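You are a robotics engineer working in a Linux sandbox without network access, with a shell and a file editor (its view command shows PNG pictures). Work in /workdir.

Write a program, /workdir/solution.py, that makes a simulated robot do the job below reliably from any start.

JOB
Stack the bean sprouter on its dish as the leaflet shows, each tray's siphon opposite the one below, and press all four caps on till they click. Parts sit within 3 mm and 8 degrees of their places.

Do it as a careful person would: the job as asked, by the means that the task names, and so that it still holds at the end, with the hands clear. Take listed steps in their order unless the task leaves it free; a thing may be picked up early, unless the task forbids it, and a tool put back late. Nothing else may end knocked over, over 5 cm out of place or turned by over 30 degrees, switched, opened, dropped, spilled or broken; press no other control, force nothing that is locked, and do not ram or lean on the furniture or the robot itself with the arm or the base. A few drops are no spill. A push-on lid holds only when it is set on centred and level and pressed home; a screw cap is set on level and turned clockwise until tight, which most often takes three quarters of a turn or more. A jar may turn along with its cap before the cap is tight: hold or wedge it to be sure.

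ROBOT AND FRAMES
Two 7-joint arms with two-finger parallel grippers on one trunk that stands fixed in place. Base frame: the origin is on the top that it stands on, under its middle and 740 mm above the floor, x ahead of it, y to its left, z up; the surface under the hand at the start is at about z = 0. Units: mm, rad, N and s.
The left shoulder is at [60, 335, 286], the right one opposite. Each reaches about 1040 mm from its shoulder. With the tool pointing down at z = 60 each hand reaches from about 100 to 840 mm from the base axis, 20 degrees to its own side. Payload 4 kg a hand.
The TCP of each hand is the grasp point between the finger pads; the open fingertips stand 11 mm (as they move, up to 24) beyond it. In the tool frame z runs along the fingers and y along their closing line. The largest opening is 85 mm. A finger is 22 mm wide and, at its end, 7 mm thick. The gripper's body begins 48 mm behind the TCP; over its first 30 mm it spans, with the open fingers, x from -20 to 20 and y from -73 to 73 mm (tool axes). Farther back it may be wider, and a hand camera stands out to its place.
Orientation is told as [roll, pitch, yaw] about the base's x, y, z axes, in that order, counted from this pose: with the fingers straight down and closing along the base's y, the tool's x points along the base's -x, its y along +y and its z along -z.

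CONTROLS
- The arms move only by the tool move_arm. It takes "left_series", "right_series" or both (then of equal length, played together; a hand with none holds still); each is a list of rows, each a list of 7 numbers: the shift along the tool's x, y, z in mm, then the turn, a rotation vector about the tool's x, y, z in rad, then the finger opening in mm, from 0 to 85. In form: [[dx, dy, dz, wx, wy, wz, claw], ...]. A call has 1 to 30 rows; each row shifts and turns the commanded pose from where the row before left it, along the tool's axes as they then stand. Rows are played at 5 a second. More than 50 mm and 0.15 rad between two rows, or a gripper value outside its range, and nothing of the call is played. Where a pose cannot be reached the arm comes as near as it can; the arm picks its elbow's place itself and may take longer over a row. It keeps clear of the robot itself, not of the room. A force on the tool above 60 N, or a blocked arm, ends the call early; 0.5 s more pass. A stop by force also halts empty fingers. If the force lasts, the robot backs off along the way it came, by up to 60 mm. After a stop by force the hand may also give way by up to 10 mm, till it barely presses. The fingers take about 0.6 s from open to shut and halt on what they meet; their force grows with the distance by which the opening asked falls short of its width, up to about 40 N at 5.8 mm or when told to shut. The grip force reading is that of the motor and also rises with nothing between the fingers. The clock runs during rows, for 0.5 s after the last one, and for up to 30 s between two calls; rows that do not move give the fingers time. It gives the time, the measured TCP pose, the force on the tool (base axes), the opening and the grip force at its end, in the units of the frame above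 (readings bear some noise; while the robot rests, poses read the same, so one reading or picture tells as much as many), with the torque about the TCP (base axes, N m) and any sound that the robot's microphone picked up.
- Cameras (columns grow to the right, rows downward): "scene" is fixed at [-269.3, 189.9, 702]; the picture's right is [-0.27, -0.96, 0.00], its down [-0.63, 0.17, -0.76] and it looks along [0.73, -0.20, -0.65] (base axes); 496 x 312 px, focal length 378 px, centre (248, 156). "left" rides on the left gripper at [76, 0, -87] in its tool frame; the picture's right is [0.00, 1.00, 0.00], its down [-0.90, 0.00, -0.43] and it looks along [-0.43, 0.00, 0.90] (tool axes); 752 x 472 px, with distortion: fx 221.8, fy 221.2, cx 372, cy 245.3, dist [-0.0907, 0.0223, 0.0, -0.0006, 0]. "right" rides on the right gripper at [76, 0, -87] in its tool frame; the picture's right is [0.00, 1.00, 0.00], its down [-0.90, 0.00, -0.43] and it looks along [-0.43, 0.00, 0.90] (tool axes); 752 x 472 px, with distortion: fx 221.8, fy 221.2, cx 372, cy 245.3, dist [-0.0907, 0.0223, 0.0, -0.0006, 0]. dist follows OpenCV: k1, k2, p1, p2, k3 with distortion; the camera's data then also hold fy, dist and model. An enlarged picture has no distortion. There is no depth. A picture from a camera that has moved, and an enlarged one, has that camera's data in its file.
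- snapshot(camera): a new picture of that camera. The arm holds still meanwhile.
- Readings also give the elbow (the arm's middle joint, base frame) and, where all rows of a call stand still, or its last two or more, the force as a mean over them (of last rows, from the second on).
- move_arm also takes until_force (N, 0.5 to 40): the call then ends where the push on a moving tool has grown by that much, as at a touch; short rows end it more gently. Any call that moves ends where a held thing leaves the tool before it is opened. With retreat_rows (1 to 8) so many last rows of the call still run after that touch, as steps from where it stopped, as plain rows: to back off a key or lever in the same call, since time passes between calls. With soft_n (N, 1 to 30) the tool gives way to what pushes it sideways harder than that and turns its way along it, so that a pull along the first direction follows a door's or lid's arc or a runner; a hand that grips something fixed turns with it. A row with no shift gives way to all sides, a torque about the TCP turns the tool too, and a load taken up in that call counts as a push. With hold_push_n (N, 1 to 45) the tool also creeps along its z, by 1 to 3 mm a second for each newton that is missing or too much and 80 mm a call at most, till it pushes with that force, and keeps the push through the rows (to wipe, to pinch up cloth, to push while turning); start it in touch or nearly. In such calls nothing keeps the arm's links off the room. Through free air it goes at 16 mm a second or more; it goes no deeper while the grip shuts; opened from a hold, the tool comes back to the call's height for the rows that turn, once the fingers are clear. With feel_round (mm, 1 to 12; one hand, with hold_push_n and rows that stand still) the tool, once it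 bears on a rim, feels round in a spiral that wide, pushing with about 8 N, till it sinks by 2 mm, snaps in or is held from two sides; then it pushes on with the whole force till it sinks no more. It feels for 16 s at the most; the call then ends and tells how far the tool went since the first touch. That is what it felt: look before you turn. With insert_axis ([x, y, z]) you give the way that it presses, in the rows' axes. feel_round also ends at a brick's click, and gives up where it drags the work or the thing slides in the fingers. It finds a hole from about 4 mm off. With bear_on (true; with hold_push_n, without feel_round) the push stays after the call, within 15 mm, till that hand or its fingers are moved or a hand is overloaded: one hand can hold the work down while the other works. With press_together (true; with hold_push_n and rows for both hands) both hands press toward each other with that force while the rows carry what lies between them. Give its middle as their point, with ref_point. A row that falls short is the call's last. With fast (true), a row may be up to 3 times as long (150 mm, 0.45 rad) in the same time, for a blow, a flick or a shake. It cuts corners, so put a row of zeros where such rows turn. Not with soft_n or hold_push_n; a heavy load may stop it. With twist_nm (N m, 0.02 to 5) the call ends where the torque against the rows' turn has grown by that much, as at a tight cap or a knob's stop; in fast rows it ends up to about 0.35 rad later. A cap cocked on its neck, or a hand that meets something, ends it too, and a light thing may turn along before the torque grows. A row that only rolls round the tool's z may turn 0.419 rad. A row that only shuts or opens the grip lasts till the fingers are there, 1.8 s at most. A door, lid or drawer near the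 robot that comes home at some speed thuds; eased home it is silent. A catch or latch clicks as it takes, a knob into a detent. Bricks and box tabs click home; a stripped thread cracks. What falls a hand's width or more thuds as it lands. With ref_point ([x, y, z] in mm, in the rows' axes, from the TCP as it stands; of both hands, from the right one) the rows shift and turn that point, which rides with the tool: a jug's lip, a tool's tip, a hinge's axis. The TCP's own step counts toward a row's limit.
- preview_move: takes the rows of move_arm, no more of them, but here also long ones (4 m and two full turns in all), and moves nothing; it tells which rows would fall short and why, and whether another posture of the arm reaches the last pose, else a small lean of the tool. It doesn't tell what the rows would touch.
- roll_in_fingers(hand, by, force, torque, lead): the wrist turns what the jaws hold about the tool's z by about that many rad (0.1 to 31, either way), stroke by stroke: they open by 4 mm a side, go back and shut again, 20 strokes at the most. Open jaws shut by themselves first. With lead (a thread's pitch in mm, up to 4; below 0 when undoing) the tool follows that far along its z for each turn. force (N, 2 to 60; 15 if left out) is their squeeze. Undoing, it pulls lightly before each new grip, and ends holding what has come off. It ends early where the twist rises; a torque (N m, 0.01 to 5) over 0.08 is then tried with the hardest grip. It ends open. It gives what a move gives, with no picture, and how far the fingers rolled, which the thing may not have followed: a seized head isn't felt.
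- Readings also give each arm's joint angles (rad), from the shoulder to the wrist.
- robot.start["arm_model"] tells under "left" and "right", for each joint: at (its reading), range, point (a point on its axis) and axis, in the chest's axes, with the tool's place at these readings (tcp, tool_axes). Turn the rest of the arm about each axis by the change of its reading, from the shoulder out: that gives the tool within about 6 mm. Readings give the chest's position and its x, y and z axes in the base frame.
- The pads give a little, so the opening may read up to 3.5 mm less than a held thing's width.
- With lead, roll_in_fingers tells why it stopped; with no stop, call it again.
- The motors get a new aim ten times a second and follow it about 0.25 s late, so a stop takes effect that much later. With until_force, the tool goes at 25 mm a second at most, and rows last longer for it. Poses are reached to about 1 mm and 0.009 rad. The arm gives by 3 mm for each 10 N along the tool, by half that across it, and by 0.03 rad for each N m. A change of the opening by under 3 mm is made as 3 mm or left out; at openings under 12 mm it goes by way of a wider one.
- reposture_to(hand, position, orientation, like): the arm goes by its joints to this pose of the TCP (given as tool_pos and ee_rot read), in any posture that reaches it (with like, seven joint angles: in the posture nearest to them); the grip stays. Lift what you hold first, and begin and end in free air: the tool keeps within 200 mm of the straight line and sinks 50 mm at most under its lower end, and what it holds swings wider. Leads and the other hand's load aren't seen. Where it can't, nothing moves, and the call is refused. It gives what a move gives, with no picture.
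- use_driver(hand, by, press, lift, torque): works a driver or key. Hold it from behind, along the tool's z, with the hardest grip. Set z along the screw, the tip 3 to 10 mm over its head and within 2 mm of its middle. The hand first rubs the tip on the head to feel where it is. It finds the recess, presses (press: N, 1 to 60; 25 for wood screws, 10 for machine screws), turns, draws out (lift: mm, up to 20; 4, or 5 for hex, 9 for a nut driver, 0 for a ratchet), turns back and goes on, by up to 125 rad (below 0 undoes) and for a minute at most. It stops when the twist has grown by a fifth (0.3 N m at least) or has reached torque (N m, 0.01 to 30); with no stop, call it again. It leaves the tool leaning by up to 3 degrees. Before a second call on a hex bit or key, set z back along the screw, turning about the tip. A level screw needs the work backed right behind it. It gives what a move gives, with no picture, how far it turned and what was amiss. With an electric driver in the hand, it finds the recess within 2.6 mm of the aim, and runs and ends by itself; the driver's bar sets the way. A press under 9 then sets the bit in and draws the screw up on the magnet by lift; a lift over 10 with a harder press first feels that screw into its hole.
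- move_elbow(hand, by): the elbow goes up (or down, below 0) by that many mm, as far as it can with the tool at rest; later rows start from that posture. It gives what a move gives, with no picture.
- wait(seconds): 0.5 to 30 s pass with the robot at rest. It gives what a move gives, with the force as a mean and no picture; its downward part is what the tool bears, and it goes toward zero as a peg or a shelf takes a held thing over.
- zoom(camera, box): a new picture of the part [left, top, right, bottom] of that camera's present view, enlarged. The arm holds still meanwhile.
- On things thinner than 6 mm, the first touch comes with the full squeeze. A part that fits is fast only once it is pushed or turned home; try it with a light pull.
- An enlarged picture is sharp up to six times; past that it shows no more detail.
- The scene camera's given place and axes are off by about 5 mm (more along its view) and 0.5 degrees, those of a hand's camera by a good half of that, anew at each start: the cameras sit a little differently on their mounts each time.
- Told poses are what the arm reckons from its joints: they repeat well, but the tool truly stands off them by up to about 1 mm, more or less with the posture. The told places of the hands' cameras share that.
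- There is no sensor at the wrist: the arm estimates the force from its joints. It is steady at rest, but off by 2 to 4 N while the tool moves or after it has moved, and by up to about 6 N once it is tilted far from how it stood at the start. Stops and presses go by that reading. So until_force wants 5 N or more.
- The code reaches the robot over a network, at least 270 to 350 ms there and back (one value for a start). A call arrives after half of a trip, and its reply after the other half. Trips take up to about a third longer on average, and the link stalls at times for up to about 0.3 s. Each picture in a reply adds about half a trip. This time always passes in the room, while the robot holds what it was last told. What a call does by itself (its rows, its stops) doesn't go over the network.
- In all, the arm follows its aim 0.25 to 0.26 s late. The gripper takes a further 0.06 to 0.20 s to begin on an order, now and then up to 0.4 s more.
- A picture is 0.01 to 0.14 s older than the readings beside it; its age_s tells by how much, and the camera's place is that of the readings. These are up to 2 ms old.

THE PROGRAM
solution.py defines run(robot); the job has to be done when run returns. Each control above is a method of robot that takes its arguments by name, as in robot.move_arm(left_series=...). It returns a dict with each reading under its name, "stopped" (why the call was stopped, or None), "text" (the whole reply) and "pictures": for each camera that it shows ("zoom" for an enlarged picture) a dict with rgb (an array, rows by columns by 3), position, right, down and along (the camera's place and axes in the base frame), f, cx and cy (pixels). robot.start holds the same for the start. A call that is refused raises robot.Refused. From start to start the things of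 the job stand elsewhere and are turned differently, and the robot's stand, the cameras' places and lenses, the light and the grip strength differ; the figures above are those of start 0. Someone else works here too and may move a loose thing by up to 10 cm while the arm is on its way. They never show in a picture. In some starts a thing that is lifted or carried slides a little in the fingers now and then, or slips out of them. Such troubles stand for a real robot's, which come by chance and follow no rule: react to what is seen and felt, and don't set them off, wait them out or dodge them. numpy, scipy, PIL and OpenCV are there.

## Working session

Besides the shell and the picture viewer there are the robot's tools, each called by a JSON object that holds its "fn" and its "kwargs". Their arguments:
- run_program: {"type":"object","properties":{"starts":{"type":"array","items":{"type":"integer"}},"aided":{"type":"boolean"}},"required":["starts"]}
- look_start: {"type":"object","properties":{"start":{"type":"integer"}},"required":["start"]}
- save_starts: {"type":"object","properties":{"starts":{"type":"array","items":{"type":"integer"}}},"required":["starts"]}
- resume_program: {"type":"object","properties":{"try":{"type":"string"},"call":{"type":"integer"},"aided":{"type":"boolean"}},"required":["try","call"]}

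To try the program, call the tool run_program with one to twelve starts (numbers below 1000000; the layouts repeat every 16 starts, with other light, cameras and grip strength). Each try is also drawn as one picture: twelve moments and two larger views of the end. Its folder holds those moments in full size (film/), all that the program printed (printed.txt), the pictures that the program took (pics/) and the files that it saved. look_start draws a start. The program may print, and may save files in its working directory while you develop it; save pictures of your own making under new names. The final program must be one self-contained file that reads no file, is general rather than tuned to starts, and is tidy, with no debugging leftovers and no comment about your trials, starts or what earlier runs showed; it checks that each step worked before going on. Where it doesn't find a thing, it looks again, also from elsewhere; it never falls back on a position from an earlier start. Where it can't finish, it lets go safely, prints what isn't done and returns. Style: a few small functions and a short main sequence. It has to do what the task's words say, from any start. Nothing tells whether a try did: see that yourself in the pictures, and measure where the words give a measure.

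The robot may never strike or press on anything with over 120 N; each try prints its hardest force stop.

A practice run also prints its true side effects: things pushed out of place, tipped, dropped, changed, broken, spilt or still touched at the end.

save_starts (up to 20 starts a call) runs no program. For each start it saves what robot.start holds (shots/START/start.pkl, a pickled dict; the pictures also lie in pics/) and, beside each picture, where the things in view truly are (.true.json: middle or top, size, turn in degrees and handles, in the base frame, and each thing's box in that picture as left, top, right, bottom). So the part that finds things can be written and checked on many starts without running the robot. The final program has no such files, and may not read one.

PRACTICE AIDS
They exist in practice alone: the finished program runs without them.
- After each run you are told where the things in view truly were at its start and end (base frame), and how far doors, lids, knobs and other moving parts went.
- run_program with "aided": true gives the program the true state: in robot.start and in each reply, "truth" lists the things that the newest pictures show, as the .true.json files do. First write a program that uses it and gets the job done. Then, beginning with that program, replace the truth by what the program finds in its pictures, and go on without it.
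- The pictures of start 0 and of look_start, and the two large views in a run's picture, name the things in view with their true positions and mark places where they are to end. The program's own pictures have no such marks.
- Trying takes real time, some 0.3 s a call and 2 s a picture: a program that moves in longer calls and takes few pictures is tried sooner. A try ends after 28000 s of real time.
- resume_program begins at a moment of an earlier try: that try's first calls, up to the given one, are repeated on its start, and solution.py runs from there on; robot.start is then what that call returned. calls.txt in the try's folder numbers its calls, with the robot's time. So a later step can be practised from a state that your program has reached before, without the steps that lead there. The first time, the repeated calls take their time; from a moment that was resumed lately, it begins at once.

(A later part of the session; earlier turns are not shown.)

```bash
cd /workdir && cat src/g_job.py src/f_plan.py
```

```text
# ---------------------------------------------------------------- handling

def approach(room, item):
    """Hover over the item till it is measured from the hand that will take it; that hand and its grasp."""
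    looked = None
    for _ in range(6):
        arm, grasp = direct_way(room, item) or detour(room, item)
        if looked is arm and arm.is_at(backed(grasp, HOVER), 20):
            return arm, grasp
        travel(arm, backed(grasp, HOVER))
        (measure_cap if item.part in CAPS else measure)(arm, item)
        looked = arm
    raise Trouble(f"the {item.part.name} keeps moving")


def take(arm, item, grasp):
    """Close in from the hover, grip the item and lift it."""
    arm.gap = item.part.width + 18
    arm.slide(backed(grasp, 55))
    if arm.slide(grasp, step=4, until_force=TOUCH):
        raise Trouble(f"the fingers met something on the way to the {item.part.name}")
    arm.grip(0)
    if not arm.holds(item):
        raise Trouble(f"the fingers missed the {item.part.name}")
    arm.room.loose.remove(item)
    arm.load, arm.hold = item, inv(arm.pose) @ item.pose
    arm.slide(raised(arm.pose, LIFT), step=10)


def lower(arm, pose):
    """Lower the tool to the pose till it bears; by how much it stays above it."""
    if not arm.slide(raised(pose, 22), step=5, until_force=TOUCH):
        arm.slide(raised(pose, -4), step=2, until_force=TOUCH)
    return arm.pose[2, 3] - pose[2, 3]


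def release(arm):
    item, arm.load = arm.load, None
    item.pose = arm.pose @ arm.hold
    arm.room.loose.append(item)
    arm.grip(arm.read("finger_gap") + 12)


def withdraw(arm):
    arm.slide(backed(arm.pose, 50), step=10)
    arm.gap = WIDE_OPEN
    arm.slide(backed(arm.pose, HOVER - 50))


def set_down(arm):
    """Put the held item on a free spot of the table."""
    item = arm.load
    item.pose = arm.pose @ arm.hold
    pose = setting_down(arm, item, arm.hold, handy_spots(arm.room, item), LEANS[:1] if item.upright else LEANS)
    if pose is None:
        raise Trouble(f"there is no room to set the {item.part.name} down")
    travel(arm, raised(pose, LIFT))
    if lower(arm, pose) > 12:
        arm.slide(raised(pose, LIFT))
        arm.room.loose.append(Item(DISH, pose[:3, 3] * [1, 1, 0]))      # an obstacle till the next survey
        raise Trouble(f"something lies where the {item.part.name} was to be set down")
    release(arm)
    item.drop(pose @ arm.hold)
    withdraw(arm)


def free_hands(room):
    """Set down what is held and lift the hands clear."""
    for arm in room.arms:
        if arm.load:
            set_down(arm)
        elif arm.gap < WIDE_OPEN:
            arm.grip(min(arm.read("finger_gap") + 12, WIDE_OPEN - 1))
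            withdraw(arm)


def fetch(room, part):
    """Get such a part into a hand that can seat it; that hand."""
    items = [item for item in room.loose if item.part is part]
    if not items:
        raise Trouble(f"the {part.name} was not found")
    item = min(items, key=lambda item: (not item.astray, apart(item.base, room.stack[-1].foot)))
    for _ in range(5):
        arm, grasp = approach(room, item)
        direct = direct_way(room, item)
        take(arm, item, grasp)
        if direct:
            return arm
        set_down(arm)
    raise Trouble(f"the {part.name} could not be brought near")


# ---------------------------------------------------------------- the job

def seat_pose(arm):
    """The tool's pose that seats the held item."""
    pose = seating(arm, arm.load, arm.hold)
    if pose is None:
        raise Trouble(f"the {arm.name} hand cannot seat the {arm.load.part.name}")
    return pose


def line_up(arm):
    """Look at the stack and the held item once more; the tool's pose that seats the item."""
    top, lookout = arm.room.stack[-1], raised(seat_pose(arm), 50)
    if arm.load.part not in CAPS:
        beside = [(90, 145, 140), (90, -145, 140)]
        lookout = viewpoint(arm, top, beside, [bearing(lookout[:3, 0])])
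        lookout = viewpoint(arm, top, beside) if lookout is None else lookout
        if lookout is None:
            raise Trouble("there is no place from which to see the stack")
    travel(arm, lookout)
    measure(arm, top)
    travel(arm, raised(seat_pose(arm), 50))
    measure_hold(arm)
    if arm.load.part in TRAYS and arm.load.siphon is None:
        raise Trouble(f"the siphon of the {arm.load.part.name} was not seen")
    return seat_pose(arm)


def stack_on(arm):
    """Set the held tray or lid on the stack and see that it sits right."""
    room, item, top = arm.room, arm.load, arm.room.stack[-1]
    pose = line_up(arm)
    if lower(arm, pose) > 4.5:
        arm.slide(raised(pose, 50))
        raise Trouble(f"the {item.part.name} did not go down into the {top.part.name}")
    release(arm)
    withdraw(arm)
    measure(arm, item)
    seat = room.seat(item.part)
    turned = abs(wrap(item.yaw - top.yaw - np.pi)) if item.part in TRAYS and top.part in TRAYS else 0.0
    if norm(item.foot - seat) > 2.5 or norm(item.axis[:2]) > 0.025 or turned > np.radians(4):
        raise Trouble(f"the {item.part.name} does not sit right")
    item.settle(seat[2])
    room.loose.remove(item)
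    room.stack.append(item)


def slip_on(arm, pose):
    """Lower the held cap over its spigot; where it catches on the head, try round the lowest spot."""
    lowest, centre, aim = np.inf, pose, pose
    for attempt in range(16):
        short = lower(arm, aim)
        if -3 < short < 4:
            return
        if not 0 < short < 21:
            break
        if short < lowest:
            lowest, centre = short, frame((arm.pose - pose)[:3, 3] * [1, 1, 0]) @ pose
        aim = frame(1.3 * heading(2.4 * attempt)) @ centre
    arm.slide(raised(pose, 50))
    raise Trouble(f"the {arm.load.part.name} did not go over its spigot")


def press(arm, item):
    """Push on the cap with the shut fingertips, harder and harder till it clicks."""
    top = [*item.foot[:2], arm.room.seat(item.part)[2] + item.part.top + FINGERS]
    on_top = frame(top, tool_axes(bearing(arm.pose[:3, 0])))
    arm.slide(raised(on_top, 10), step=8)
    arm.grip(0)
    arm.slide(raised(on_top, -3), step=2, until_force=TOUCH)
    # The push leans towards the shoulder, or the arm would creep outwards and drag the tray along.
    way = 0.085 * heading(bearing(arm.shoulder - item.foot)) - UP
    step = np.r_[3 * way @ on_top[:3, :3], 0, 0, 0]
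    for steps in range(1, 15):
        arm.play([step / 2] * 2)
        if arm.clicked or arm.read("contact_force")[2] > 48 or arm.pose[2, 3] < on_top[2, 3] - 5:
            break
    arm.play([-step] * (steps + 1))


def press_on(arm):
    """Set the held cap on its spigot and press it home."""
    item, pose = arm.load, line_up(arm)
    arm.clicked = False
    slip_on(arm, pose)
    release(arm)
    if not arm.clicked:
        press(arm, item)
    withdraw(arm)
    if not arm.clicked:
        raise Trouble(f"the {item.part.name} did not click")
    arm.room.loose.remove(item)
    arm.room.stack[-1].capped = True


def add(room, part):
    """Do the leaflet's next step; after a mishap, look over the table and try again."""
    for attempt in range(6):
        try:
            if attempt:
                free_hands(room)
                survey(room)
            if not room.stack:
                raise Trouble("the dish was not found")
            for arm in room.arms:
                if not arm.gauged:
                    gauge(arm)
            (press_on if part in CAPS else stack_on)(fetch(room, part))
            room.todo.remove(part)
            return
        except Trouble as trouble:
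            print(f"Trouble: {trouble}.")
    raise Trouble(f"the {part.name} could not be put on")


def run(robot):
    room = Room(robot)
    try:
        survey(room, first_look(room))
        for part in LEAFLET_ORDER:
            add(room, part)
        print("The sprouter is stacked and all four caps have clicked.")
    except Trouble as trouble:
        print(f"Giving up: {trouble}. Not put on: {', '.join(part.name for part in room.todo)}.")
    try:
        free_hands(room)
        for arm in room.arms:
            travel(arm, arm.rest)
    except Trouble as trouble:
        print(f"The hands could not be put to rest: {trouble}.")
# ---------------------------------------------------------------- planning

TILTS = np.radians([-35, -28, -20, -12, 0, 12, 24, 34, 42, 49, 55, 62])
LEANS = np.radians([0, 20, -20, 90, 120, -90, 179])      # a cap that is let go at 20 degrees rocks upright
TABLE_SPOTS = np.mgrid[150:800:33, -330:331:33, :1].reshape(3, -1).T.astype(float)


def grasp_pose(item, facing, tilt):
    """The tool's pose with the ends of the pads on the item's axis, clear of what lies below."""
    axes = lean_to(item.axis if item.upright else UP) @ tool_axes(facing, tilt)
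    across, _, along = item.axis @ axes
    height = max(0.0, (item.part.tips if item.upright else 2.5) - 10 * along + 11 * abs(across))
    pose = backed(frame(item.foot + item.axis * height, axes), FINGERS - 10)
    lowest = backed(pose, -FINGERS)[2, 3] - 11 * abs(axes[2, 0])
    return raised(pose, max(0.0, item.base[2] + 2.5 - lowest))


def leeway(pose, tray):
    """How far fingers that close in the tray keep from its wall, its post and its siphon."""
    swept = carried(inv(tray.pose) @ pose, np.mgrid[-11:12:5.5, -26:27:4, :1].reshape(3, -1).T)
    out = apart(swept, 0.0)
    return min(69 - out.max(), out.min() - 10, apart(swept, (tray.siphon or 0) * heading(0.0)).min() - 7)


def grasps(room, item, tilts):
    """(rating, arm, pose) of the ways in which a hand can take the item, the best first."""
    without, ways = room.around(item), []
    for arm, tilt, aside in product(room.arms, *([[0], range(-9, 10, 3)] if item.astray else [tilts, [0]])):
        ahead = bearing(item.foot - arm.shoulder) + np.array([0, -0.2, 0.2, -0.45, 0.45, -0.8, 0.8])
        lengthwise = bearing(item.axis) + np.array([0, np.pi])
        for facing in lengthwise if abs(item.axis[2]) < 0.7 else ahead if tilt else ALL_ROUND:
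            pose = grasp_pose(item, facing, tilt) @ frame([aside, 0, 0])
            rating = rate(arm, [backed(pose, HOVER), pose, raised(pose, LIFT)], item.part.width + 18, without)
            cramped = max(0, 3 - leeway(pose, room.host(item))) if item.astray else 0
            if rating > -np.inf and cramped < 7:
                ways.append((rating - 8 * abs(np.sin(tilt)) - 12 * cramped - 3 * abs(aside), arm, pose))
    return sorted(ways, key=lambda way: -way[0])


def seating(arm, item, hold):
    """The best pose for the tool to seat the item when it holds it so; None if there is none."""
    top, seat = arm.room.stack[-1], arm.room.seat(item.part)
    keyed = item.siphon is not None and top.part in TRAYS
    poses = [frame(seat, turn(UP * yaw)) @ inv(hold) for yaw in ([top.yaw + np.pi] if keyed else ALL_ROUND)]
    if item.part is SIPHON_CAP:     # the fingers have room to open only along the tray's wall
        poses = [pose for pose in poses if abs(pose[:3, 1] @ top.pose[:3, 0]) < 0.43]
    return best_of((rate(arm, [raised(pose, 40), pose], item.part.width + 12, [item, *arm.room.stack]), pose)
                   for pose in poses)


def direct_way(room, item):
    """(arm, grasp) to take the item from above and seat it; None if there is no such way."""
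    for _, arm, pose in grasps(room, item, [0]) if item.upright and not item.astray else []:
        holds = [inv(pose) @ item.pose @ frame(0.0, turn(UP * slack)) for slack in (-0.12, 0.12)]
        if all(seating(arm, item, hold) is not None for hold in holds):
            return arm, pose


def handy_spots(room, item):
    """Free places on the table, the nearest first, from which a hand can take the item to the stack."""
    trial = Item(item.part, np.zeros(3))
    hold = inv(grasp_pose(trial, 0.0, 0.0))
    arms = [arm for arm in room.arms if seating(arm, trial, hold) is not None]

    def handy(arm, foot):
        poses = [grasp_pose(Item(item.part, foot), facing, 0.0) for facing in ALL_ROUND[::3]]
        return 300 < apart(foot, arm.shoulder) < 675 and 4 <= sum(
            rate(arm, [backed(pose, HOVER), pose], item.part.width + 30, [item]) > -np.inf for pose in poses)

    return [foot for foot in sorted(TABLE_SPOTS, key=lambda foot: apart(foot, item.foot))
            if room.clearance(part_balls(item.part, frame(foot)), [item]) > 25
            and any(handy(arm, foot) for arm in arms)]


def setting_down(arm, item, hold, spots, leans):
    """The tool's pose that sets the item on the first of the spots within the arm's reach, or None.

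    The item leans outwards as it is let go. Where a cap is left lying, the hand must be able to
    take it from beyond.
    """
    closing, held = hold[1, :3], np.arctan2(hold[0, 2], -hold[2, 2])
    leans = [lean for lean in leans if -0.7 < wrap(held - lean) < 1.15]
    for lean, roll, foot in product(leans, [0] if item.upright else [0, 2.4, -2.4], spots):
        facing = bearing(foot - arm.shoulder) + roll
        height = item.part.radius * abs(np.sin(lean)) - item.part.top * min(0, np.cos(lean))
        axes = turn(UP * (facing - np.pi / 2 - bearing(closing))) @ turn(-closing * lean)
        pose = frame(foot + UP * height, axes) @ inv(hold)
        poses = [backed(pose, HOVER), raised(pose, LIFT), pose]
        if abs(lean) > 1:
            beyond = frame(foot + UP * 25, tool_axes(bearing(axes[:, 2]), TILTS[0]))
            poses += [backed(beyond, HOVER), beyond]
        if rate(arm, poses, item.part.width + 18, [item]) > -np.inf:
            return pose


def detour(room, item):
    """(arm, grasp) to take the item in any way and set it down handier."""
    spots, ways = handy_spots(room, item), grasps(room, item, TILTS)
    for lean, (_, arm, pose) in product(LEANS[:1] if item.upright else LEANS, ways):
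        if setting_down(arm, item, inv(pose) @ item.pose, spots, [lean]) is not None:
            return arm, pose
    raise Trouble(f"no hand can get at the {item.part.name}")
```

```bash
cd /workdir && cat src/c_arm.py src/d_room.py
```

```text
# ---------------------------------------------------------------- the arms

SHOULDER = np.array([60.0, 330.0, 286.0])
UPPER_ARM, FOREARM, HAND = LINKS = np.array([420.8, 314.3, 309.5])
FINGERS = 24.3         # how far the nearly shut fingertips stand beyond the TCP
WIDE_OPEN = 85.0
HOVER = 85.0           # how far back from a grasp the hand stands to look
LIFT = 70.0            # how far a part is lifted before it is carried
TOUCH = 8.0            # N

# Balls that cover the hand: x, y, z in the tool frame, and radius. The fingers' are by the pads.
HAND_BALLS = np.array([(0, 0, -63, 24), (0, 50, -63, 24), (0, -50, -63, 24), (0, 25, -88, 28),
                       (0, -25, -88, 28), (0, 0, -118, 40), (0, 0, -160, 44), (0, 0, -210, 48),
                       (0, 0, -260, 48), (70, 0, -100, 28), (50, 25, -165, 24), (50, -25, -165, 24)], float)
FINGER_BALLS = np.array([(0, 4, 14, 12), (0, 7, -6, 13), (0, 14, -30, 18)], float)


def tool_axes(facing, tilt=0.0):
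    """Tool axes with the camera towards `facing` and the fingers leaning that way by `tilt`."""
    return pitched(facing + np.pi, np.pi + tilt)


class Arm:
    """One arm with its hand and camera. It is kept in an upright plane, the elbow up.

    A posture is (swing, shoulder, elbow, and the wrist's twist, bend and roll).
    """

    def __init__(self, robot, name, room):
        self.robot, self.name, self.room = robot, name, room
        self.side = 1 if name == "left" else -1
        self.shoulder = SHOULDER * [1, self.side, 1]
        self.reading, self.gap, self.mount = robot.start, WIDE_OPEN, np.zeros(6)
        self.lens, self.lens_pose, self.aim = View(robot.start["pictures"][name]), self.pose, self.pose
        self.rest = frame([450, 320 * self.side, 640], tool_axes(0.0, np.pi / 4))
        self.load, self.hold, self.clicked, self.gauged = None, None, False, False
        self.resting = self.balls(self.posture(self.rest), WIDE_OPEN)

    @property
    def other(self):
        return next(arm for arm in self.room.arms if arm is not self)

    def read(self, key):
        return np.array(self.reading[f"{self.name}_{key}"])

    @property
    def pose(self):
        turned = Rotation.from_euler("xyz", self.read("ee_rot")).as_matrix()
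        return frame(self.read("tool_pos"), turned @ tool_axes(np.pi))

    def is_at(self, pose, within=5.0):
        difference = self.pose - pose
        return norm(difference[:3, 3]) < within and norm(difference[:3, :3]) < 0.1

    def holds(self, item):
        """Whether the opening fits the item; a cap that was astray may be held across its corners."""
        return -4.0 < self.read("finger_gap") - item.part.width < (11.0 if item.astray else 2.5)

    def posture(self, pose):
        wrist = backed(pose, HAND)[:3, 3] - self.shoulder
        elbow = np.arccos(np.clip((wrist @ wrist - UPPER_ARM ** 2 - FOREARM ** 2)
                                  / (2 * UPPER_ARM * FOREARM), -1, 1))
        shoulder = (np.arctan2(norm(wrist[:2]), wrist[2])
                    - np.arctan2(FOREARM * np.sin(elbow), UPPER_ARM + FOREARM * np.cos(elbow)))
        axes = pitched(bearing(wrist), shoulder + elbow).T @ pose[:3, :3]
        x, y, z = axes[:, 2]
        twist = np.arctan2(2 * x * y, x * x - y * y + 0.001) / 2
        bend = np.arctan2(x * np.cos(twist) + y * np.sin(twist), z)
        return np.array([bearing(wrist), shoulder, elbow, twist, bend,
                         bearing(-axes[:, 0] @ pitched(twist, bend))])

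    def reaches(self, pose):
        swing, _, elbow, twist, bend, roll = np.abs(self.posture(pose))
        return swing < 2.3 and 0.4 < elbow < 2.42 and twist < 1.2 and bend < 1.95 and roll < 2.6

    def chain(self, posture):
        """The places of the elbow and the wrist in that posture, and the tool's pose."""
        swing, shoulder, elbow, twist, bend, roll = posture
        forearm = pitched(swing, shoulder + elbow)
        axes = forearm @ pitched(twist, bend) @ turn(UP * (roll + np.pi))
        links = np.array([pitched(swing, shoulder)[:, 2], forearm[:, 2], axes[:, 2]]) * LINKS[:, None]
        elbow, wrist, tool = self.shoulder + np.cumsum(links, 0)
        return elbow, wrist, frame(tool, axes)

    def balls(self, posture, gap, loaded=False):
        """Balls (x, y, z, radius) that cover the arm in that posture, and what it holds if `loaded`."""
        elbow, wrist, pose = self.chain(posture)
        links = np.r_[np.linspace(self.shoulder, elbow, 7)[3:], np.linspace(elbow, wrist, 6)[1:]]
        finger = FINGER_BALLS + [0, gap / 2, 0, 0]
        hand = np.r_[HAND_BALLS, finger, finger * [1, -1, 1, 1]]
        if loaded and self.load:
            hand = np.r_[hand, part_balls(self.load.part, self.hold)]
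        return np.r_[np.c_[links, np.full(len(links), 56.0)], np.c_[carried(pose, hand[:, :3]), hand[:, 3]]]

    def call(self, control, **arguments):
        try:
            return getattr(self.robot, control)(**arguments)
        except self.robot.Refused as refusal:
            raise Trouble(f"the {self.name} arm refused {control}: {refusal}") from None

    def act(self, control, aim, **arguments):
        """Run a control that takes the commanded pose to `aim`; True if it was stopped early."""
        self.reading = self.call(control, **arguments)
        self.aim = self.pose if self.reading["stopped"] else aim
        self.clicked |= any(sound in str(self.reading.get("heard")) for sound in ("snap", "click"))
        if self.load and not self.holds(self.load):
            part, self.load = self.load.part, None
            raise Trouble(f"the {part.name} slipped out of the fingers")
        return bool(self.reading["stopped"])

    def swing(self, pose):
        """Go to the pose by the joints."""
        swing, shoulder, elbow, twist, bend, roll = self.posture(pose)
        angles = Rotation.from_matrix(pose[:3, :3] @ tool_axes(np.pi).T).as_euler("xyz")
        self.act("reposture_to", pose, hand=self.name, position=pose[:3, 3].tolist(), orientation=angles.tolist(),
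                 like=[-self.side * swing, shoulder, 0.0, elbow, self.side * twist, bend, self.side * roll])
        if not self.is_at(pose):
            raise Trouble(f"the {self.name} arm was held up on its way")

    def slide(self, pose, step=15.0, **options):
        """Go to the pose in a straight line; True if it was stopped early."""
        way = inv(self.aim) @ pose
        spin = Rotation.from_matrix(way[:3, :3]).as_rotvec()
        count = int(np.clip(np.ceil(max(norm(way[:3, 3]) / step, norm(spin) / 0.05)), 1, 30))
        rows = [[*way[:3, 3] @ turn(spin * k / count) / count, *spin / count] for k in range(count)]
        return self.play(rows, **options)

    def play(self, rows, **options):
        series, aim = [[*map(float, row), self.gap] for row in rows], self.aim
        for row in series:
            aim = aim @ frame(row[:3], turn(row[3:6]))
        return self.act("move_arm", aim, **{f"{self.name}_series": series}, **options)

    def grip(self, gap):
        self.gap = float(gap)
        self.play(np.zeros((2, 6)))

    def snapshot(self):
        return View(self.call("snapshot", camera=self.name)["pictures"][self.name], self.mount)

    def zoom(self, item):
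        """An enlarged picture of the item."""
        ring = heading(ALL_ROUND) * (item.part.radius + 16)
        points = carried(self.lens_pose @ inv(self.pose) @ item.pose, np.r_[ring, ring + UP * item.part.top])
        pixels = np.clip(self.lens.project(points), 0, self.lens.size).astype(int)
        box = [*pixels.min(0).tolist(), *pixels.max(0).tolist()]
        return View(self.call("zoom", camera=self.name, box=box)["pictures"]["zoom"], self.mount)


# ---------------------------------------------------------------- the table and what is on it

# The robot's own stands, as upright cylinders (x, y, radius, top), and its camera pole as balls.
STANDS = np.array([(-12, 0, 53, 52), (23, 0, 28, 106), (-30, 0, 34, 106), (-95, 0, 40, 106),
                   (60, 330, 56, 340), (60, -330, 56, 340)], float)
POLE = np.linspace((-10, 0, 100, 26), (-190, 0, 700, 30), 24)


class Item:
    """A part and its pose: the origin at its foot, z along its axis, x towards a tray's siphon."""

    def __init__(self, part, foot):
        self.part, self.pose = part, frame(foot)
        self.siphon, self.capped = None, False
        self.astray = part in CAPS and foot[2] > 5      # fallen into a tray, where it may lie in any way

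    @property
    def foot(self):
        return self.pose[:3, 3]

    @property
    def axis(self):
        return self.pose[:3, 2]

    @property
    def yaw(self):
        return bearing(self.pose[:3, 0])

    @property
    def upright(self):
        return self.axis[2] > 0.7

    @property
    def base(self):
        """The point under its middle on which it rests, even if it has toppled."""
        if self.upright:
            return self.foot
        half = self.part.top / 2
        return self.foot + self.axis * half - UP * (half if self.axis[2] < -0.7 else self.part.radius)

    def place(self, view, foot, axis):
        """Take on the measured foot and axis, and the turn that the view shows a tray to have."""
        yaw = self.yaw
        siphon = find_siphon(view, self.part, foot, axis) if self.part in TRAYS and not self.capped else None
        if siphon is not None:
            local = (siphon - foot) @ lean_to(axis)
            yaw, self.siphon = bearing(local), norm(local[:2])
        self.pose = frame(foot, lean_to(axis) @ turn(UP * yaw))

    def drop(self, pose):
        """It is let go on the table in that pose, and comes to stand or to lie."""
        self.pose, self.astray = pose, False
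        if self.upright:
            self.settle(0.0)
        else:
            self.pose = frame([*self.foot[:2], self.part.radius], pitched(bearing(self.axis), np.pi / 2))

    def settle(self, level):
        """It stands upright at that level."""
        self.pose = frame([*self.foot[:2], level], turn(UP * self.yaw))


def part_balls(part, pose):
    """Balls (x, y, z, radius) that cover a part."""
    if part in CAPS:
        return np.r_[carried(pose, UP * part.top / 2), part.radius + 4][None]
    centres = np.r_[heading(ALL_ROUND[::2]) * (part.radius - 22), [[0, 0, 0]]] + UP * 23
    return np.c_[carried(pose, centres), np.full(len(centres), 25.0)]


class Room:
    """The arms and what is known around them: the leaflet, the wall, the loose parts, the stack."""

    def __init__(self, robot):
        self.arms = [Arm(robot, name, self) for name in ("left", "right")]
        self.leaflet, self.wall = None, None
        self.loose, self.stack, self.centres, self.todo = [], [], [], list(LEAFLET_ORDER)

    def place_leaflet(self, views):
        """Find the leaflet, which also tells on which side the wall is."""
        front, angle, score = find_leaflet(views)
        if score > 0.25:
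            self.leaflet = frame(front, turn(UP * angle))
            normal = heading(np.round(angle / (np.pi / 2)) * np.pi / 2)
            rear = carried(self.leaflet, np.array([LEAFLET_DEPTH, 0, 0]))
            self.wall = normal, max(rear @ normal, 410.0)

    def leaflet_gaps(self, points):
        back, across, height = carried(inv(self.leaflet), points).T
        slope = np.hypot(1, LEAFLET_LEAN)
        front = (height * LEAFLET_LEAN - back) / slope
        beyond = np.where(front > 0, (back * LEAFLET_LEAN + height) / slope - LEAFLET_TOP * slope,
                          np.maximum(height - LEAFLET_TOP, back - LEAFLET_DEPTH))
        return norm(np.maximum([front, beyond, np.abs(across) - LEAFLET_HALF], 0), axis=0) - 15

    def gaps(self, points, without=()):
        """How far each point is from the nearest thing but the table and the arms."""
        items = [(*item.base[:2], item.part.radius, item.base[2] + item.part.top)
                 for item in self.loose + self.stack if item not in without and not item.astray]
        cylinders = np.array([*STANDS, *items])
        beside = apart(points[:, None], cylinders[:, :3]) - cylinders[:, 2]
        above = points[:, 2:] - cylinders[:, 3]
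        outside = np.hypot(np.maximum(beside, 0), np.maximum(above, 0))
        gaps = [(outside + np.minimum(np.maximum(beside, above), 0)).min(1),
                (norm(points[:, None] - POLE[:, :3], axis=-1) - POLE[:, 3]).min(1)]
        if self.leaflet is not None:
            gaps += [self.leaflet_gaps(points), self.wall[1] - points @ self.wall[0]]
        return np.min(gaps, 0)

    def clearance(self, balls, without=()):
        return (self.gaps(balls[:, :3], without) - balls[:, 3]).min()

    def around(self, item):
        """The item and what it stands in or on."""
        return [other for other in self.loose + self.stack if apart(other.base, item.base) < other.part.radius]

    def host(self, cap):
        """The part in which a cap is astray."""
        hosts = [item for item in self.loose + self.stack[-1:] if item.part not in CAPS]
        return min(hosts, key=lambda host: apart(host.foot, cap.foot))

    def sightings(self, views, part, level=0.0, without=()):
        """(weight, foot) of the places where the views show such a part, the surest first."""
        found = [(misfit, foot) for view in views for misfit, foot in spot(view, part, level)
                 if -90 < foot[0] < 1100 and abs(foot[1]) < 620
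                 and self.gaps(np.linspace(foot + UP * part.top, view.origin, 40), without).min() > -8]
        places = []
        for misfit, foot in sorted(found, key=lambda entry: entry[0]):
            place = next((place for place in places if apart(place[1], foot) < 20), None)
            if place:
                place[0] += 1.5 - misfit
            else:
                places.append([1.5 - misfit, foot])
        return sorted(places, key=lambda place: -place[0])

    def strays(self, views, part):
        """Sightings of a cap that has fallen into a tray or on the lid, or of a part loose on the stack."""
        hosts = self.stack[-1:] + [item for item in self.loose if part in CAPS and item.part not in CAPS]
        levels = [host.foot[2] + (TRAY_FLOOR if part in CAPS else host.part.top - SKIRT) for host in hosts]
        return [place for host, level in zip(hosts, levels)
                for place in self.sightings(views, part, level, self.around(host))
                if apart(place[1], host.foot) < 65]

    def take_stock(self, views):
        """Find the stack and the loose parts anew; True if all of them are well seen."""
        self.loose, weights = [], []
        top = self.stack[-1] if self.stack else Item(DISH, np.zeros(3))
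        for weight, foot in self.sightings(views, top.part, top.foot[2], self.stack)[:1]:
            self.stack = self.stack or [top]
            self.shift_stack(foot)
            weights.append(weight)
        for part in sorted(dict.fromkeys(self.todo), key=lambda part: -part.radius):
            places = self.sightings(views, part) + (self.strays(views, part) if part is self.todo[0] else [])
            for weight, foot in sorted(places, key=lambda place: -place[0])[:self.todo.count(part)]:
                self.loose.append(Item(part, foot))
                weights.append(weight)
        return len(weights) > len(self.todo) and min(weights) > 0.9

    def notice(self, view, wanted):
        """Follow the wanted item, and whatever has plainly been moved, to where the view shows it."""
        for item in self.loose + self.stack[-1:]:
            twins = [other.base for other in self.loose if other is not item and other.part is item.part]
            places = [(apart(foot, item.base), weight, foot)
                      for weight, foot in self.sightings([view], item.part, item.base[2], self.around(item))
                      if all(apart(foot, twin) > 15 for twin in twins)]
            distance, weight, foot = min(places, key=lambda place: place[0], default=(np.inf, 0, None))
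            if distance < 130 and (item is wanted and distance > 4 or distance > 20 and weight > 0.9):
                if item in self.stack:
                    self.shift_stack(foot)
                else:
                    item.pose = frame(foot - item.base) @ item.pose

    def shift_stack(self, foot):
        """The stack's top is seen there."""
        shift = frame((foot - self.stack[-1].foot) * [1, 1, 0])
        for item in self.stack:
            item.pose = shift @ item.pose

    def centre_stack(self, foot, weight=1):
        """The stack's top is measured there; earlier measurements count too, unless it was moved."""
        self.shift_stack(foot)
        if self.centres and apart(np.mean(self.centres, 0), foot) > 4.5:
            self.centres = []
        self.centres += [foot] * weight

    def seat(self, part):
        """Where the part's foot belongs on the stack; trays and lid keep to its mean axis."""
        top = self.stack[-1]
        if part is SIPHON_CAP:
            return carried(top.pose, np.array([top.siphon, 0, TRAY_FLOOR]))
        if part is VENT_CAP:
            return top.foot + UP * LID_SHOULDER
        off = (np.mean(self.centres or [top.foot], 0) - top.foot) * [1, 1, 0]
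        return top.foot + off / max(1.0, norm(off) / 2) + UP * (top.part.top - SKIRT)
```

```bash
cd /workdir && cat src/e_move.py; cat harness.py; cat probe4.py; cat lg.py
```

```text
# ---------------------------------------------------------------- getting about

def clearance(arm, posture, gap, without=(), in_air=False):
    """How far the arm is from everything, the other arm at rest included.

    In the air, what it holds counts too, and the fingers must keep off the table.
    """
    balls, other = arm.balls(posture, gap, in_air), arm.other.resting
    between = norm(balls[:, None, :3] - other[:, :3], axis=-1) - balls[:, 3:] - other[:, 3]
    lowest = balls if in_air else balls[:-2 * len(FINGER_BALLS)]
    return min(arm.room.clearance(balls, without), between.min() - 15, (lowest[:, 2] - lowest[:, 3]).min() - 15)


def rate(arm, poses, gap, without=(), in_air=False):
    """How good these poses are for the arm; -inf if one is out of reach or touches something."""
    if not all(arm.reaches(pose) for pose in poses):
        return -np.inf
    postures = [arm.posture(pose) for pose in poses]
    spare = min(clearance(arm, posture, gap, without, in_air) for posture in postures)
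    _, _, elbow, twist, _, roll = postures[0]
    effort = (2 * abs(elbow - 1.5) + 2 * abs(twist) + abs(roll)
              + 1.5 * np.abs(postures[0] - arm.posture(arm.pose)).sum())
    return min(spare, 20) - effort if spare > 3 else -np.inf


def lifted(arm, pose, height):
    """The pose raised to that height; by the shoulder alone where the wrist could not follow."""
    rise = height - pose[2, 3]
    if arm.reaches(raised(pose, rise)):
        return raised(pose, rise)
    return arm.chain(arm.posture(pose) - [0, rise / apart(pose[:3, 3], arm.shoulder), 0, 0, 0, 0])[2]


def routes(arm, goal):
    """Lists of poses that lead to the goal, the lowest and plainest first."""
    here = arm.pose
    middle = (arm.posture(here) + arm.posture(goal)) / 2
    for height in (0, 160, 210, 260, 320, 380, 440):
        rise, fall = ([lifted(arm, pose, height)] if pose[2, 3] < height - 10 else [] for pose in (here, goal))
        vias = [[]]
        for swing in (middle[0], 0.0, -0.5 * arm.side):
            wrist = frame(arm.shoulder + heading(swing) * 330, arm.chain([swing, *middle[1:]])[2][:3, :3])
            via = backed(wrist, -HAND)
            vias.append([raised(via, max(height, min(here[2, 3], goal[2, 3], 160)) - via[2, 3])])
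        for via in vias:
            if all(arm.reaches(pose) for pose in rise + via + fall):
                yield rise + via + fall + [goal]


def travel(arm, goal):
    """Take the arm to the goal through free air, with the other arm out of the way."""
    if arm.is_at(goal):
        return
    if goal is not arm.rest:
        travel(arm.other, arm.other.rest)
    gap, best, legs = max(arm.gap, arm.read("finger_gap")), 2.0, None
    for route in routes(arm, goal):
        postures = [arm.posture(pose) for pose in [arm.pose] + route]
        clearances = [clearance(arm, posture, gap, in_air=True)
                      for leg in zip(postures, postures[1:]) for posture in np.linspace(*leg, 25)]
        spare = min(clearances) - min(clearances[0], clearances[-1], 25) + 20
        if spare > best:
            best, legs = spare, list(zip(postures, postures[1:], route))
        if spare > 17:
            break
    if legs is None:
        raise Trouble(f"there is no free way for the {arm.name} arm")
    for start, end, pose in legs:
        pieces = int(np.abs(end - start)[:4].max() / 0.8) + 1
        for posture in np.linspace(start, end, pieces + 1)[1:-1]:
            arm.swing(arm.chain(posture)[2])
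        arm.swing(pose)


# ---------------------------------------------------------------- looking

# Where a hand goes to look over the table: x, y to its own side, z, and the camera's side.
LOOKOUTS = [(400, 270, 400, 0.0), (430, 200, 400, np.pi / 2), (430, 200, 400, -np.pi / 2),
            (620, 150, 330, 1.9), (300, 120, 330, 1.0), (450, 420, 300, 0.0)]

# From where a hand looks at the dish to gauge its camera: the dish in the tool frame, and the roll.
GAUGE_VIEWS = [((0, 0, 90), -1.9), ((0, 0, 90), 0.0), ((0, 0, 90), 1.9),
               ((0, 110, 170), 0.8), ((-100, -60, 170), -0.8)]


def first_look(room):
    """Lift the hands over everything and turn them about; the views on the way."""
    for arm in room.arms:
        arm.slide(raised(arm.pose, 400 - arm.pose[2, 3]), step=30)
    views = [arm.snapshot() for arm in room.arms]
    for arm in sorted(room.arms, key=lambda arm: -abs(arm.pose[1, 3])):
        sideways = -arm.side * np.sign(arm.read("joint angles")[6]) * np.pi / 2
        for x, y, facing in ((430, 230, sideways), (400, 270, 0.0)):
            arm.swing(frame([x, y * arm.side, 400], tool_axes(facing)))
            views.append(arm.snapshot())
    return views


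def survey(room, views=()):
    """Look over the table from more and more places till all that is needed is well seen."""
    views = list(views)
    for x, y, z, facing in LOOKOUTS:
        if views and room.leaflet is None:
            room.place_leaflet(views)
        if views and room.take_stock(views) and room.leaflet is not None:
            return
        for arm in room.arms:
            pose = frame([x, y * arm.side, z], tool_axes(facing * arm.side))
            if rate(arm, [pose], WIDE_OPEN) > -np.inf:
                travel(arm, pose)
                views.append(arm.snapshot())
    room.take_stock(views)


def viewpoint(arm, item, offsets, facings=ALL_ROUND):
    """The best pose that has the middle of the item's top at one of these tool-frame offsets."""
    top = item.foot + UP * item.part.top
    poses = [frame(top, tool_axes(facing)) @ frame(-np.array(offset)) for offset in offsets for facing in facings]
    return best_of((rate(arm, [pose], max(arm.gap, 30), in_air=True), pose) for pose in poses)


def gauge_poses(arm, item):
    """Poses from which the hand's camera sees the item from several sides."""
    for offset, roll in GAUGE_VIEWS:
        facings = bearing(item.foot - arm.shoulder) + roll + np.array([0, -0.4, 0.4])
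        poses = [viewpoint(arm, item, [offset + UP * rise], facings) for rise in (0, 50, 110)]
        yield from [pose for pose in poses if pose is not None][:1]


def gauge(arm):
    """Find how the hand's camera truly sits, from views of the stack's rim."""
    top, pictures = arm.room.stack[-1], []
    for pose in gauge_poses(arm, top):
        travel(arm, pose)
        if not pictures:
            arm.room.notice(arm.snapshot(), top)
        pictures.append(arm.zoom(top).picture)
    mount, foot, error = fit_mount(pictures, top.part, top.foot)
    if error > 0.5:
        raise Trouble(f"the {arm.name} camera could not be gauged")
    arm.mount, arm.gauged = mount, True
    arm.room.centre_stack(foot, weight=3)


def measure(arm, item):
    """Measure a tray, the lid or the dish from where the hand stands."""
    arm.room.notice(arm.snapshot(), item)
    view, seated = arm.zoom(item), item in arm.room.stack
    foot, axis, share = fit(view, item.part, item.foot, item.axis, 2.0, 0.0001 if seated else 0.05)
    if share < 0.4:
        raise Trouble(f"the {item.part.name} is not to be seen where it was")
    level = item.foot[2] if seated else 0.0
    if seated:
        arm.room.centre_stack(foot)
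    item.place(view, foot, axis)
    if seated or abs(foot[2]) < 2.5 and norm(axis[:2]) < 0.025:
        item.settle(level)


def measure_cap(arm, item):
    """Measure a loose cap; of one that is astray, only its place and the part that it lies in."""
    if item.astray:
        measure(arm, arm.room.host(item))
    arm.room.notice(arm.snapshot(), item)
    pose = find_cap(arm.zoom(item), item.part, item.base, item.axis)
    if pose is None:
        raise Trouble(f"the {item.part.name} is not to be seen where it was")
    item.pose = pose
    if item.astray:
        item.pose = frame(item.base)


def measure_hold(arm):
    """Measure how the held item sits in the fingers."""
    item = arm.load
    item.pose = arm.pose @ arm.hold
    view, lean = arm.zoom(item), 0.001 if item.part in CAPS else 0.05
    foot, axis, share = fit(view, item.part, item.foot, item.axis, 3.0, lean, reach=10.0)
    if share < 0.25:
        raise Trouble(f"the {item.part.name} sits badly in the fingers")
    item.place(view, foot, axis)
    arm.hold = inv(arm.pose) @ item.pose
import functools, pickle, traceback
np.set_printoptions(precision=2, suppress=True, linewidth=250)
_L = open('log.txt', 'w')
_print = print
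def log(*a): _print(*a, file=_L, flush=True)
def print(*a): log('!!', *a); _print(f'[{_S.n}]', *a)
class _S: n = 0; known = []; pics = []
class Spy:
    def __init__(s, robot): s.robot = robot; s.start = robot.start; s.Refused = robot.Refused; s.truth(robot.start)
    def truth(s, r):
        out = []
        for t in r.get('truth') or []:
            e = (t['name'], tuple(t['centre']), t['yaw'] if 'tray' in t['name'] else 0, t['tilt'])
            if e not in _S.known:
                out.append('%s %s y%d t%d' % (e[0].split()[-1], [int(x) for x in e[1]], e[2], e[3])); _S.known.append(e)
        return ' | '.join(out)
    def __getattr__(s, name):
        def f(**k):
            _S.n += 1
            try: r = getattr(s.robot, name)(**k)
            except s.Refused as e:
                log(_S.n, name, 'REFUSED', e, k); raise
            h = k.get('hand') or k.get('camera') or ('left' if 'left_series' in k else 'right')
            if name in ('snapshot', 'zoom'): log(' ', _S.n, name, h, k.get('box', ''), s.truth(r))
            else:
                ex = {a: b for a, b in k.items() if a in ('until_force', 'hold_push_n', 'feel_round', 'soft_n')}
                log(' ', _S.n, 't%.0f' % r['t'], name[:4], h[0], r[h + '_tool_pos'], np.array(r[h + '_ee_rot']), 'j35', np.array(r[h + '_joint angles'])[[2, 4]], 'F', r[h + '_contact_force'], 'g', r[h + '_finger_gap'], r[h + '_finger_force'], ex or '', r['stopped'] or '', r.get('heard', ''), s.truth(r))
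            return r
        return f
def _wrap(name, show):
    g = globals()[name]
    @functools.wraps(g)
    def f(*a, **k):
        r = g(*a, **k); log('   ', name, show(a, k, r)); return r
    globals()[name] = f
def _keep(a, k, r):
    p = {x: y for x, y in a[0].picture.items() if x != 'rgb'}
    _S.pics.append(dict(n=_S.n, pic=p, origin=a[0].origin, axes=a[0].axes, part=a[1].name, args=a[2:], kw=k, out=r))
    return '%s from %s to %s axis %s share %.2f' % (a[1].name, a[2], r[0], np.degrees(r[1][:2]), r[2])
_wrap('fit', _keep)
_wrap('fit_mount', lambda a, k, r: (len(a[0]), r))
_wrap('find_siphon', lambda a, k, r: None if r is None else (r, np.degrees(bearing(r - a[2])).round(1), apart(r, a[2]).round(2)))
for _n in ('approach', 'take', 'set_down', 'line_up', 'stack_on', 'press_on', 'survey', 'gauge', 'free_hands', 'lower'):
    def _m(n):
        g = globals()[n]
        def f(*a, **k):
            log('>', n, *[x.part.name + str(x.foot) if isinstance(x, Item) else x.name if isinstance(x, Arm) else x[:3, 3] if isinstance(x, np.ndarray) else '' for x in a])
            r = g(*a, **k)
            if n == 'survey': log('  stock', [(i.part.name, i.foot.round().astype(int).tolist()) for i in a[0].stack + a[0].loose])
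            if n == 'lower': log('  short by %.1f' % r)
            return r
        globals()[n] = f
    _m(_n)
_wrap('find_cap', lambda a, k, r: None if r is None else (r[:3, 3], r[:3, 2]))
_run = run
def run(robot):
    try: _run(Spy(robot))
    except Exception: log(traceback.format_exc()); raise
    finally: pickle.dump(_S.pics, open('fits.pkl', 'wb'))
_line_up = line_up
_drops = []
def line_up(arm):
    room, item = arm.room, arm.load
    step = len(LEAFLET_ORDER) - len(room.todo)
    rng = np.random.default_rng(int(room.stack[0].foot[0] / 10) + step)
    if item.part in CAPS and step not in _drops:
        _drops.append(step)
        kind = {1: 'tray', 3: 'table', 5: 'stack', 7: 'table'}[step]
        if kind == 'table':
            spots = [s for s in handy_spots(room, item) if room.clearance(part_balls(item.part, frame(s)), [item]) > 50]
            poses = [frame(s + UP * 110, tool_axes(bearing(s - arm.shoulder), 0.7)) for s in spots]
        else:
            hosts = [room.stack[-1]] if kind == 'stack' else [i for i in room.loose if i.part in TRAYS]
            poses = [frame(h.foot + UP * 105 + heading(rng.uniform(0, 6.3)) * rng.uniform(10, 50), tool_axes(bearing(h.foot - arm.shoulder), 0.2)) for h in hosts]
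        poses = [p for p in poses if rate(arm, [p], 40) > -np.inf]
        if poses:
            travel(arm, poses[0]); print('DROP', kind, item.part.name, poses[0][:3, 3].round())
            arm.grip(item.part.width + 15)
    return _line_up(arm)
"""lg.py run from to : compact log between call numbers"""
import sys,re
f=sys.argv[1];f=f if f.endswith('.txt') else f'runs/{f}/log.txt'
rs=list(zip(map(int,sys.argv[2::2]),map(int,sys.argv[3::2])));n=0
for l in open(f):
    m=re.match(r'\s+(\d+) ',l)
    if m: n=int(m.group(1))
    if not any(a<=n<=b for a,b in rs): continue
    if re.search(r'(snapshot (left|right)|zoom (left|right) \[[^]]*\]) *$',l): continue
    l=re.sub(r'j35 \[[^]]*\] ','',l);l=re.sub(r'stopped in row (\d+) \(\w+ hand\): the force on the tool changed.*?as the tool got',r'STOP\1',l)
    l=l.replace("{'until_force': 8.0}",'U').replace("; the commanded pose is now the measured one",'').replace('np.float64','').replace('array','')
    l=re.sub(r'stopped in row (\d+) \(\w+ hand\)',r'row\1',l);l=re.sub(r' +',' ',l).replace(', ',' ')
    print(l.rstrip()[:260])
```

```bash
cd /workdir && cat src/b_vision.py
```

```text
# ---------------------------------------------------------------- seeing

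class View:
    """A picture with its camera; `mount` corrects the camera's told place and axes."""

    def __init__(self, picture, mount=np.zeros(6)):
        self.picture = picture
        told = np.array([picture["right"], picture["down"], picture["along"]], float)
        self.origin = picture["position"] + mount[:3] @ told
        self.axes = turn(mount[3:] / 100) @ told
        self.focal = np.array([picture["f"], picture.get("fy", picture["f"])])
        self.centre = np.array([picture["cx"], picture["cy"]])
        self.dist = picture.get("dist", np.zeros(5))
        self.size = np.array(picture["rgb"].shape[1::-1])
        self.brightness = picture["rgb"].max(2).astype(np.float32)

    def distort(self, xy):
        k1, k2, p1, p2, k3 = self.dist
        r2 = (xy ** 2).sum(-1, keepdims=True)
        return xy * (1 + r2 * (k1 + r2 * (k2 + r2 * k3)) + 2 * (xy @ [p2, p1])[..., None]) + r2 * [p2, p1]

    def project(self, points):
        local = (points - self.origin) @ self.axes.T
        xy = np.clip(local[..., :2] / np.maximum(local[..., 2:], 1e-3), -4, 4)
        return self.distort(xy) * self.focal + self.centre

    def rays(self, pixels):
        seen = xy = (pixels - self.centre) / self.focal
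        for _ in range(12 if np.any(self.dist) else 0):
            xy = xy + 0.7 * (seen - self.distort(xy))
        return xy @ self.axes[:2] + self.axes[2]

    def sample(self, image, points):
        """The image's values at a 2-d array of points; nan outside of the picture."""
        pixels = self.project(points).astype(np.float32)
        return cv2.remap(image, pixels[..., 0], pixels[..., 1], cv2.INTER_LINEAR, borderValue=np.nan)

    def amount(self, colour):
        """How much of that colour each pixel holds, from 0 to 255."""
        r, g, b = cv2.split(self.picture["rgb"].astype(np.float32))
        return np.maximum(0, {"red": r - np.maximum(g, b), "green": g - np.maximum(r, b),
                              "blue": np.minimum(b - r, 2 * (b - g)), "yellow": np.minimum(r, g) - b,
                              "white": np.minimum(np.minimum(r, g), b)}[colour])

    def purity(self, colour):
        """The same from 0 to 1, and for a true colour whatever the light."""
        return self.amount(colour) / (255 if colour == "white" else self.brightness + 15)


def meet(origin, rays, point, normal=UP):
    """Where the rays meet the plane through `point`."""
    return origin + rays * (((point - origin) @ normal) / (rays @ normal))[:, None]


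def outlines(view, colour):
    """The rays round each patch of that colour, at several thresholds."""
    purity = view.purity(colour)
    levels = {"white": np.arange(0.34, 0.97, 0.04), "red": (0.3, 0.4, 0.5)}.get(colour, (0.14, 0.22, 0.3))
    for level in levels:
        contours, tree = cv2.findContours((purity > level).astype(np.uint8), cv2.RETR_CCOMP,
                                          cv2.CHAIN_APPROX_NONE)
        for index, contour in enumerate(contours):
            if tree[0, index, 3] < 0 and len(contour) >= (60 if colour == "white" else 8):
                rays = view.rays(cv2.convexHull(contour)[:, 0].astype(float))
                if rays[:, 2].max() < -0.3:
                    yield rays


def match(view, rays, part, level, axis):
    """How badly an outline fits the part if it rests at that level with that axis; and its base."""
    around = heading(ALL_ROUND)
    design, half = np.c_[around[:, :2], np.ones(len(around))], (part.high - part.low) / 2
    middle = UP * (level + (part.low + half if axis[2] else part.radius))
    seen = (meet(view.origin, rays, middle) @ around.T).max(0)
    middle = middle + seen @ around * 2 / len(around)
    ring = middle - view.origin + part.radius * around @ lean_to(axis).T
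    excess = seen - (meet(view.origin, np.r_[ring - axis * half, ring + axis * half], middle) @ around.T).max(0)
    x, y, swell = circle = excess @ design / (design ** 2).sum(0)
    pixel = norm(middle - view.origin) / view.focal[0]
    error = np.hypot(np.std(design @ circle - excess) * 2, swell + 0.4 * pixel)
    return error / (1.3 + 0.5 * pixel + 0.025 * part.radius), np.array([middle[0] + x, middle[1] + y, level])


def spot(view, part, level=0.0):
    """(misfit, base) of all that has the part's outline, if it rests at that level."""
    found = []
    for rays in outlines(view, part.colour):
        found.append(match(view, rays, part, level, UP))
        for axis in heading(ALL_ROUND[:12]) if part in CAPS and 0.8 < found[-1][0] < 3 else []:
            misfit, base = match(view, rays, part, level, axis)
            found.append((misfit + 0.4, base))
    found = sorted((entry for entry in found if entry[0] < 1.5), key=lambda entry: entry[0])
    return [entry for index, entry in enumerate(found)
            if all(apart(entry[1], other) > part.radius for _, other in found[:index])]


def trace(view, image, part, foot, axis, reach):
    """Pixels of the part's true edge near its expected outline, and their heights on the part."""
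    outward = heading(np.linspace(0, 2 * np.pi, 120, endpoint=False)) @ lean_to(axis).T
    facing = outward @ (view.origin - foot) > part.radius
    heights = np.where(facing, part.low, part.high)
    radii = part.radius + np.linspace(-reach, reach, 61)
    points = (foot + heights[:, None] * axis)[:, None] + outward[:, None] * radii[None, :, None]
    fall = np.nan_to_num(-gaussian_filter1d(view.sample(image, points), 10.5 / reach, order=1) * 30 / reach)
    rows, peak = np.arange(120), fall[:, 1:-1].argmax(1) + 1
    before, best, after = (fall[rows, peak + k] for k in (-1, 0, 1))
    offset = np.clip((before - after) / (2 * (before - 2 * best + after) - 1e-9), -1, 1) * reach / 30
    sharp = (best > max(4, 0.25 * np.percentile(best, 75))) & (best >= np.maximum(before, after))
    return view.project(points[rows, peak] + outward * offset[:, None])[sharp], heights[sharp]


def edge_errors(view, part, foot, axis, pixels, heights):
    """How far the traced edge lies outside of the part's outline."""
    rays = view.rays(pixels)
    centres = foot + heights[:, None] * axis
    return norm(meet(view.origin, rays, centres, axis) - centres, axis=1) - part.radius


def fit(view, part, foot, axis=UP, rise=0.01, lean=0.0001, reach=7.0):
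    """The part's foot and axis from its edge, and the share of the outline that bears them out.

    `rise` and `lean` tell by about how much its height and its axis may differ from those given.
    """
    image, frame = view.amount(part.colour), lean_to(axis)

    def pose(x):
        tilted = frame @ turn([x[3] / 100, x[4] / 100, 0]) @ UP
        return foot + frame @ x[:3] + (axis - tilted) * part.high, tilted

    weights = 0.2 / np.array([20, 20, rise, lean * 100, lean * 100])
    x, errors = np.zeros(5), np.zeros(0)
    for span in (reach, reach / 2, 2.0, 1.5):
        edge = trace(view, image, part, *pose(x), span)
        if len(edge[0]) < 20:
            return foot, axis, 0.0

        def residuals(x):
            errors = edge_errors(view, part, *pose(x), *edge)
            scale = span / 7
            return np.r_[scale * np.sign(errors) * np.sqrt(np.log1p((errors / scale) ** 2)), weights * x]

        x = least_squares(residuals, x).x
        errors = edge_errors(view, part, *pose(x), *edge)
    return *pose(x), (np.abs(errors) < 0.5).sum() / 120


def fit_mount(pictures, part, foot):
    """The camera's mount and the part's foot from several pictures of its rim, and the error left."""
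    edges = []
    for picture in pictures:
        view = View(picture)
        seen = fit(view, part, foot, rise=4.0, lean=0.02, reach=12.0)[:2]
        pixels, heights = trace(view, view.amount(part.colour), part, *seen, 1.5)
        edges.append((pixels[heights == part.high], heights[heights == part.high]))
    if len(edges) < 4 or min(len(heights) for _, heights in edges) < 25:
        return np.zeros(6), foot, np.inf

    def errors(x):
        return [edge_errors(View(picture, x[:6]), part, foot + [*x[6:], 0], UP, *edge)
                for picture, edge in zip(pictures, edges)]

    x = least_squares(lambda x: np.concatenate([*errors(x), 0.05 * x[:6]]), np.zeros(8),
                      loss="soft_l1", f_scale=0.2).x
    return x[:6], foot + [*x[6:], 0], max(np.median(np.abs(each)) for each in errors(x))


def find_siphon(view, tray, foot, axis):
    """The head of the tray's siphon, a bright disc amid a floor without beans; None if not seen."""
    image = np.log(view.amount(tray.colour) + 10)
    frame = lean_to(axis)
    ring = heading(np.linspace(0, 2 * np.pi, 48, endpoint=False)) @ frame.T

    def scores(places):
        centres = foot + (places + SIPHON_TOP * UP) @ frame.T
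        inside, outside, floor = (view.sample(image, centres[:, None] + r * ring) for r in (3.4, 4.5, 11.0))
        disc = np.sqrt(np.clip(inside - outside, 0, 0.5)).mean(1)
        return np.nan_to_num(disc), np.nan_to_num(np.abs(np.diff(floor)).mean(1), nan=1.0)

    places = SIPHON_OUT * heading(np.radians(np.arange(0, 360, 0.5)))
    disc, beans = scores(places)
    best = np.argmax(disc - 3 * beans)
    if disc[best] - 3 * beans[best] < 0.2:
        return None
    near = places[best] + np.mgrid[-1.5:1.6:0.1, -1.5:1.6:0.1, :1].reshape(3, -1).T
    weights = np.exp(60 * scores(near)[0].astype(float))
    return foot + frame @ (weights @ near / weights.sum() + SIPHON_TOP * UP)


def find_cap(view, cap, base, expected):
    """The pose of a cap that stands, lies or is upside down near `base`; None if it is not seen.

    The dark hole tells its open end. Where the view leaves doubt, its axis is taken as `expected`.
    """
    axis, (found, _, share) = UP, fit(view, cap, base)
    if share < 0.7 or abs(expected[2]) < 0.7:
        ways = [(*match(view, rays, cap, base[2], axis), axis) for rays in outlines(view, cap.colour)
                for axis in [UP, *heading(np.radians(np.arange(0, 180, 3)))]]
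        misfit, found, axis = min((way for way in ways if apart(way[1], base) < 25),
                                  key=lambda way: way[0] - 0.3 * abs(way[2] @ expected), default=(np.inf, base, UP))
        if misfit > 4:
            return None
    middle = found + UP * (cap.top / 2 if axis[2] else cap.radius)
    facing = axis @ (view.origin - middle) / norm(view.origin - middle)
    axis = axis * np.sign(facing)
    rings = np.multiply.outer([0.1, 0.25, 0.4, 0.75], cap.radius * heading(ALL_ROUND) @ lean_to(axis).T)
    *hole, face = view.sample(view.brightness, middle + axis * cap.top / 2 + rings)
    if np.percentile(hole, 15) < 0.75 * np.median(face) if abs(facing) > 0.35 else axis @ expected < 0:
        axis = -axis
    return frame(middle - axis * cap.top / 2, pitched(bearing(axis), np.arccos(axis[2])))


def find_leaflet(views):
    """The middle of the leaflet's front edge, the way it leans back, and how well it matched."""
    cell = 10.0
    grid = np.stack(np.meshgrid(np.arange(-100, 1200, cell), np.arange(-750, 750, cell), [0.0],
                                indexing="ij"), -1)[:, :, 0]
    layers = []
    for colour, spots in LEAFLET_SPOTS.items():
        dull, full = (0.45, 0.75) if colour == "white" else (0.08, 0.25)
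        images = [np.where(view.brightness < 60, np.nan,
                           np.clip((view.purity(colour) - dull) / (full - dull), 0, 1)).astype(np.float32)
                  for view in views]
        for across, height in spots:
            seen = np.array([view.sample(image, grid + UP * height) for view, image in zip(views, images)])
            layer = np.nansum(seen, 0) / (np.isfinite(seen).sum(0) + 0.5)
            layers.append((across, height, np.pad(layer * (0.4 if colour == "white" else 1), 30)))
    best = (0.0, None, None)
    for angle in np.radians(np.arange(0, 360, 2.0)):
        score = np.zeros(grid.shape[:2])
        for across, height, layer in layers:
            place = heading(angle) * height * LEAFLET_LEAN + heading(angle - np.pi / 2) * across
            i, j = np.round(place[:2] / cell).astype(int) + 30
            score += layer[i:i + score.shape[0], j:j + score.shape[1]]
        if score.max() > best[0]:
            best = score.max(), grid[np.unravel_index(score.argmax(), score.shape)], angle
    return best[1], best[2], best[0] / len(layers)
```

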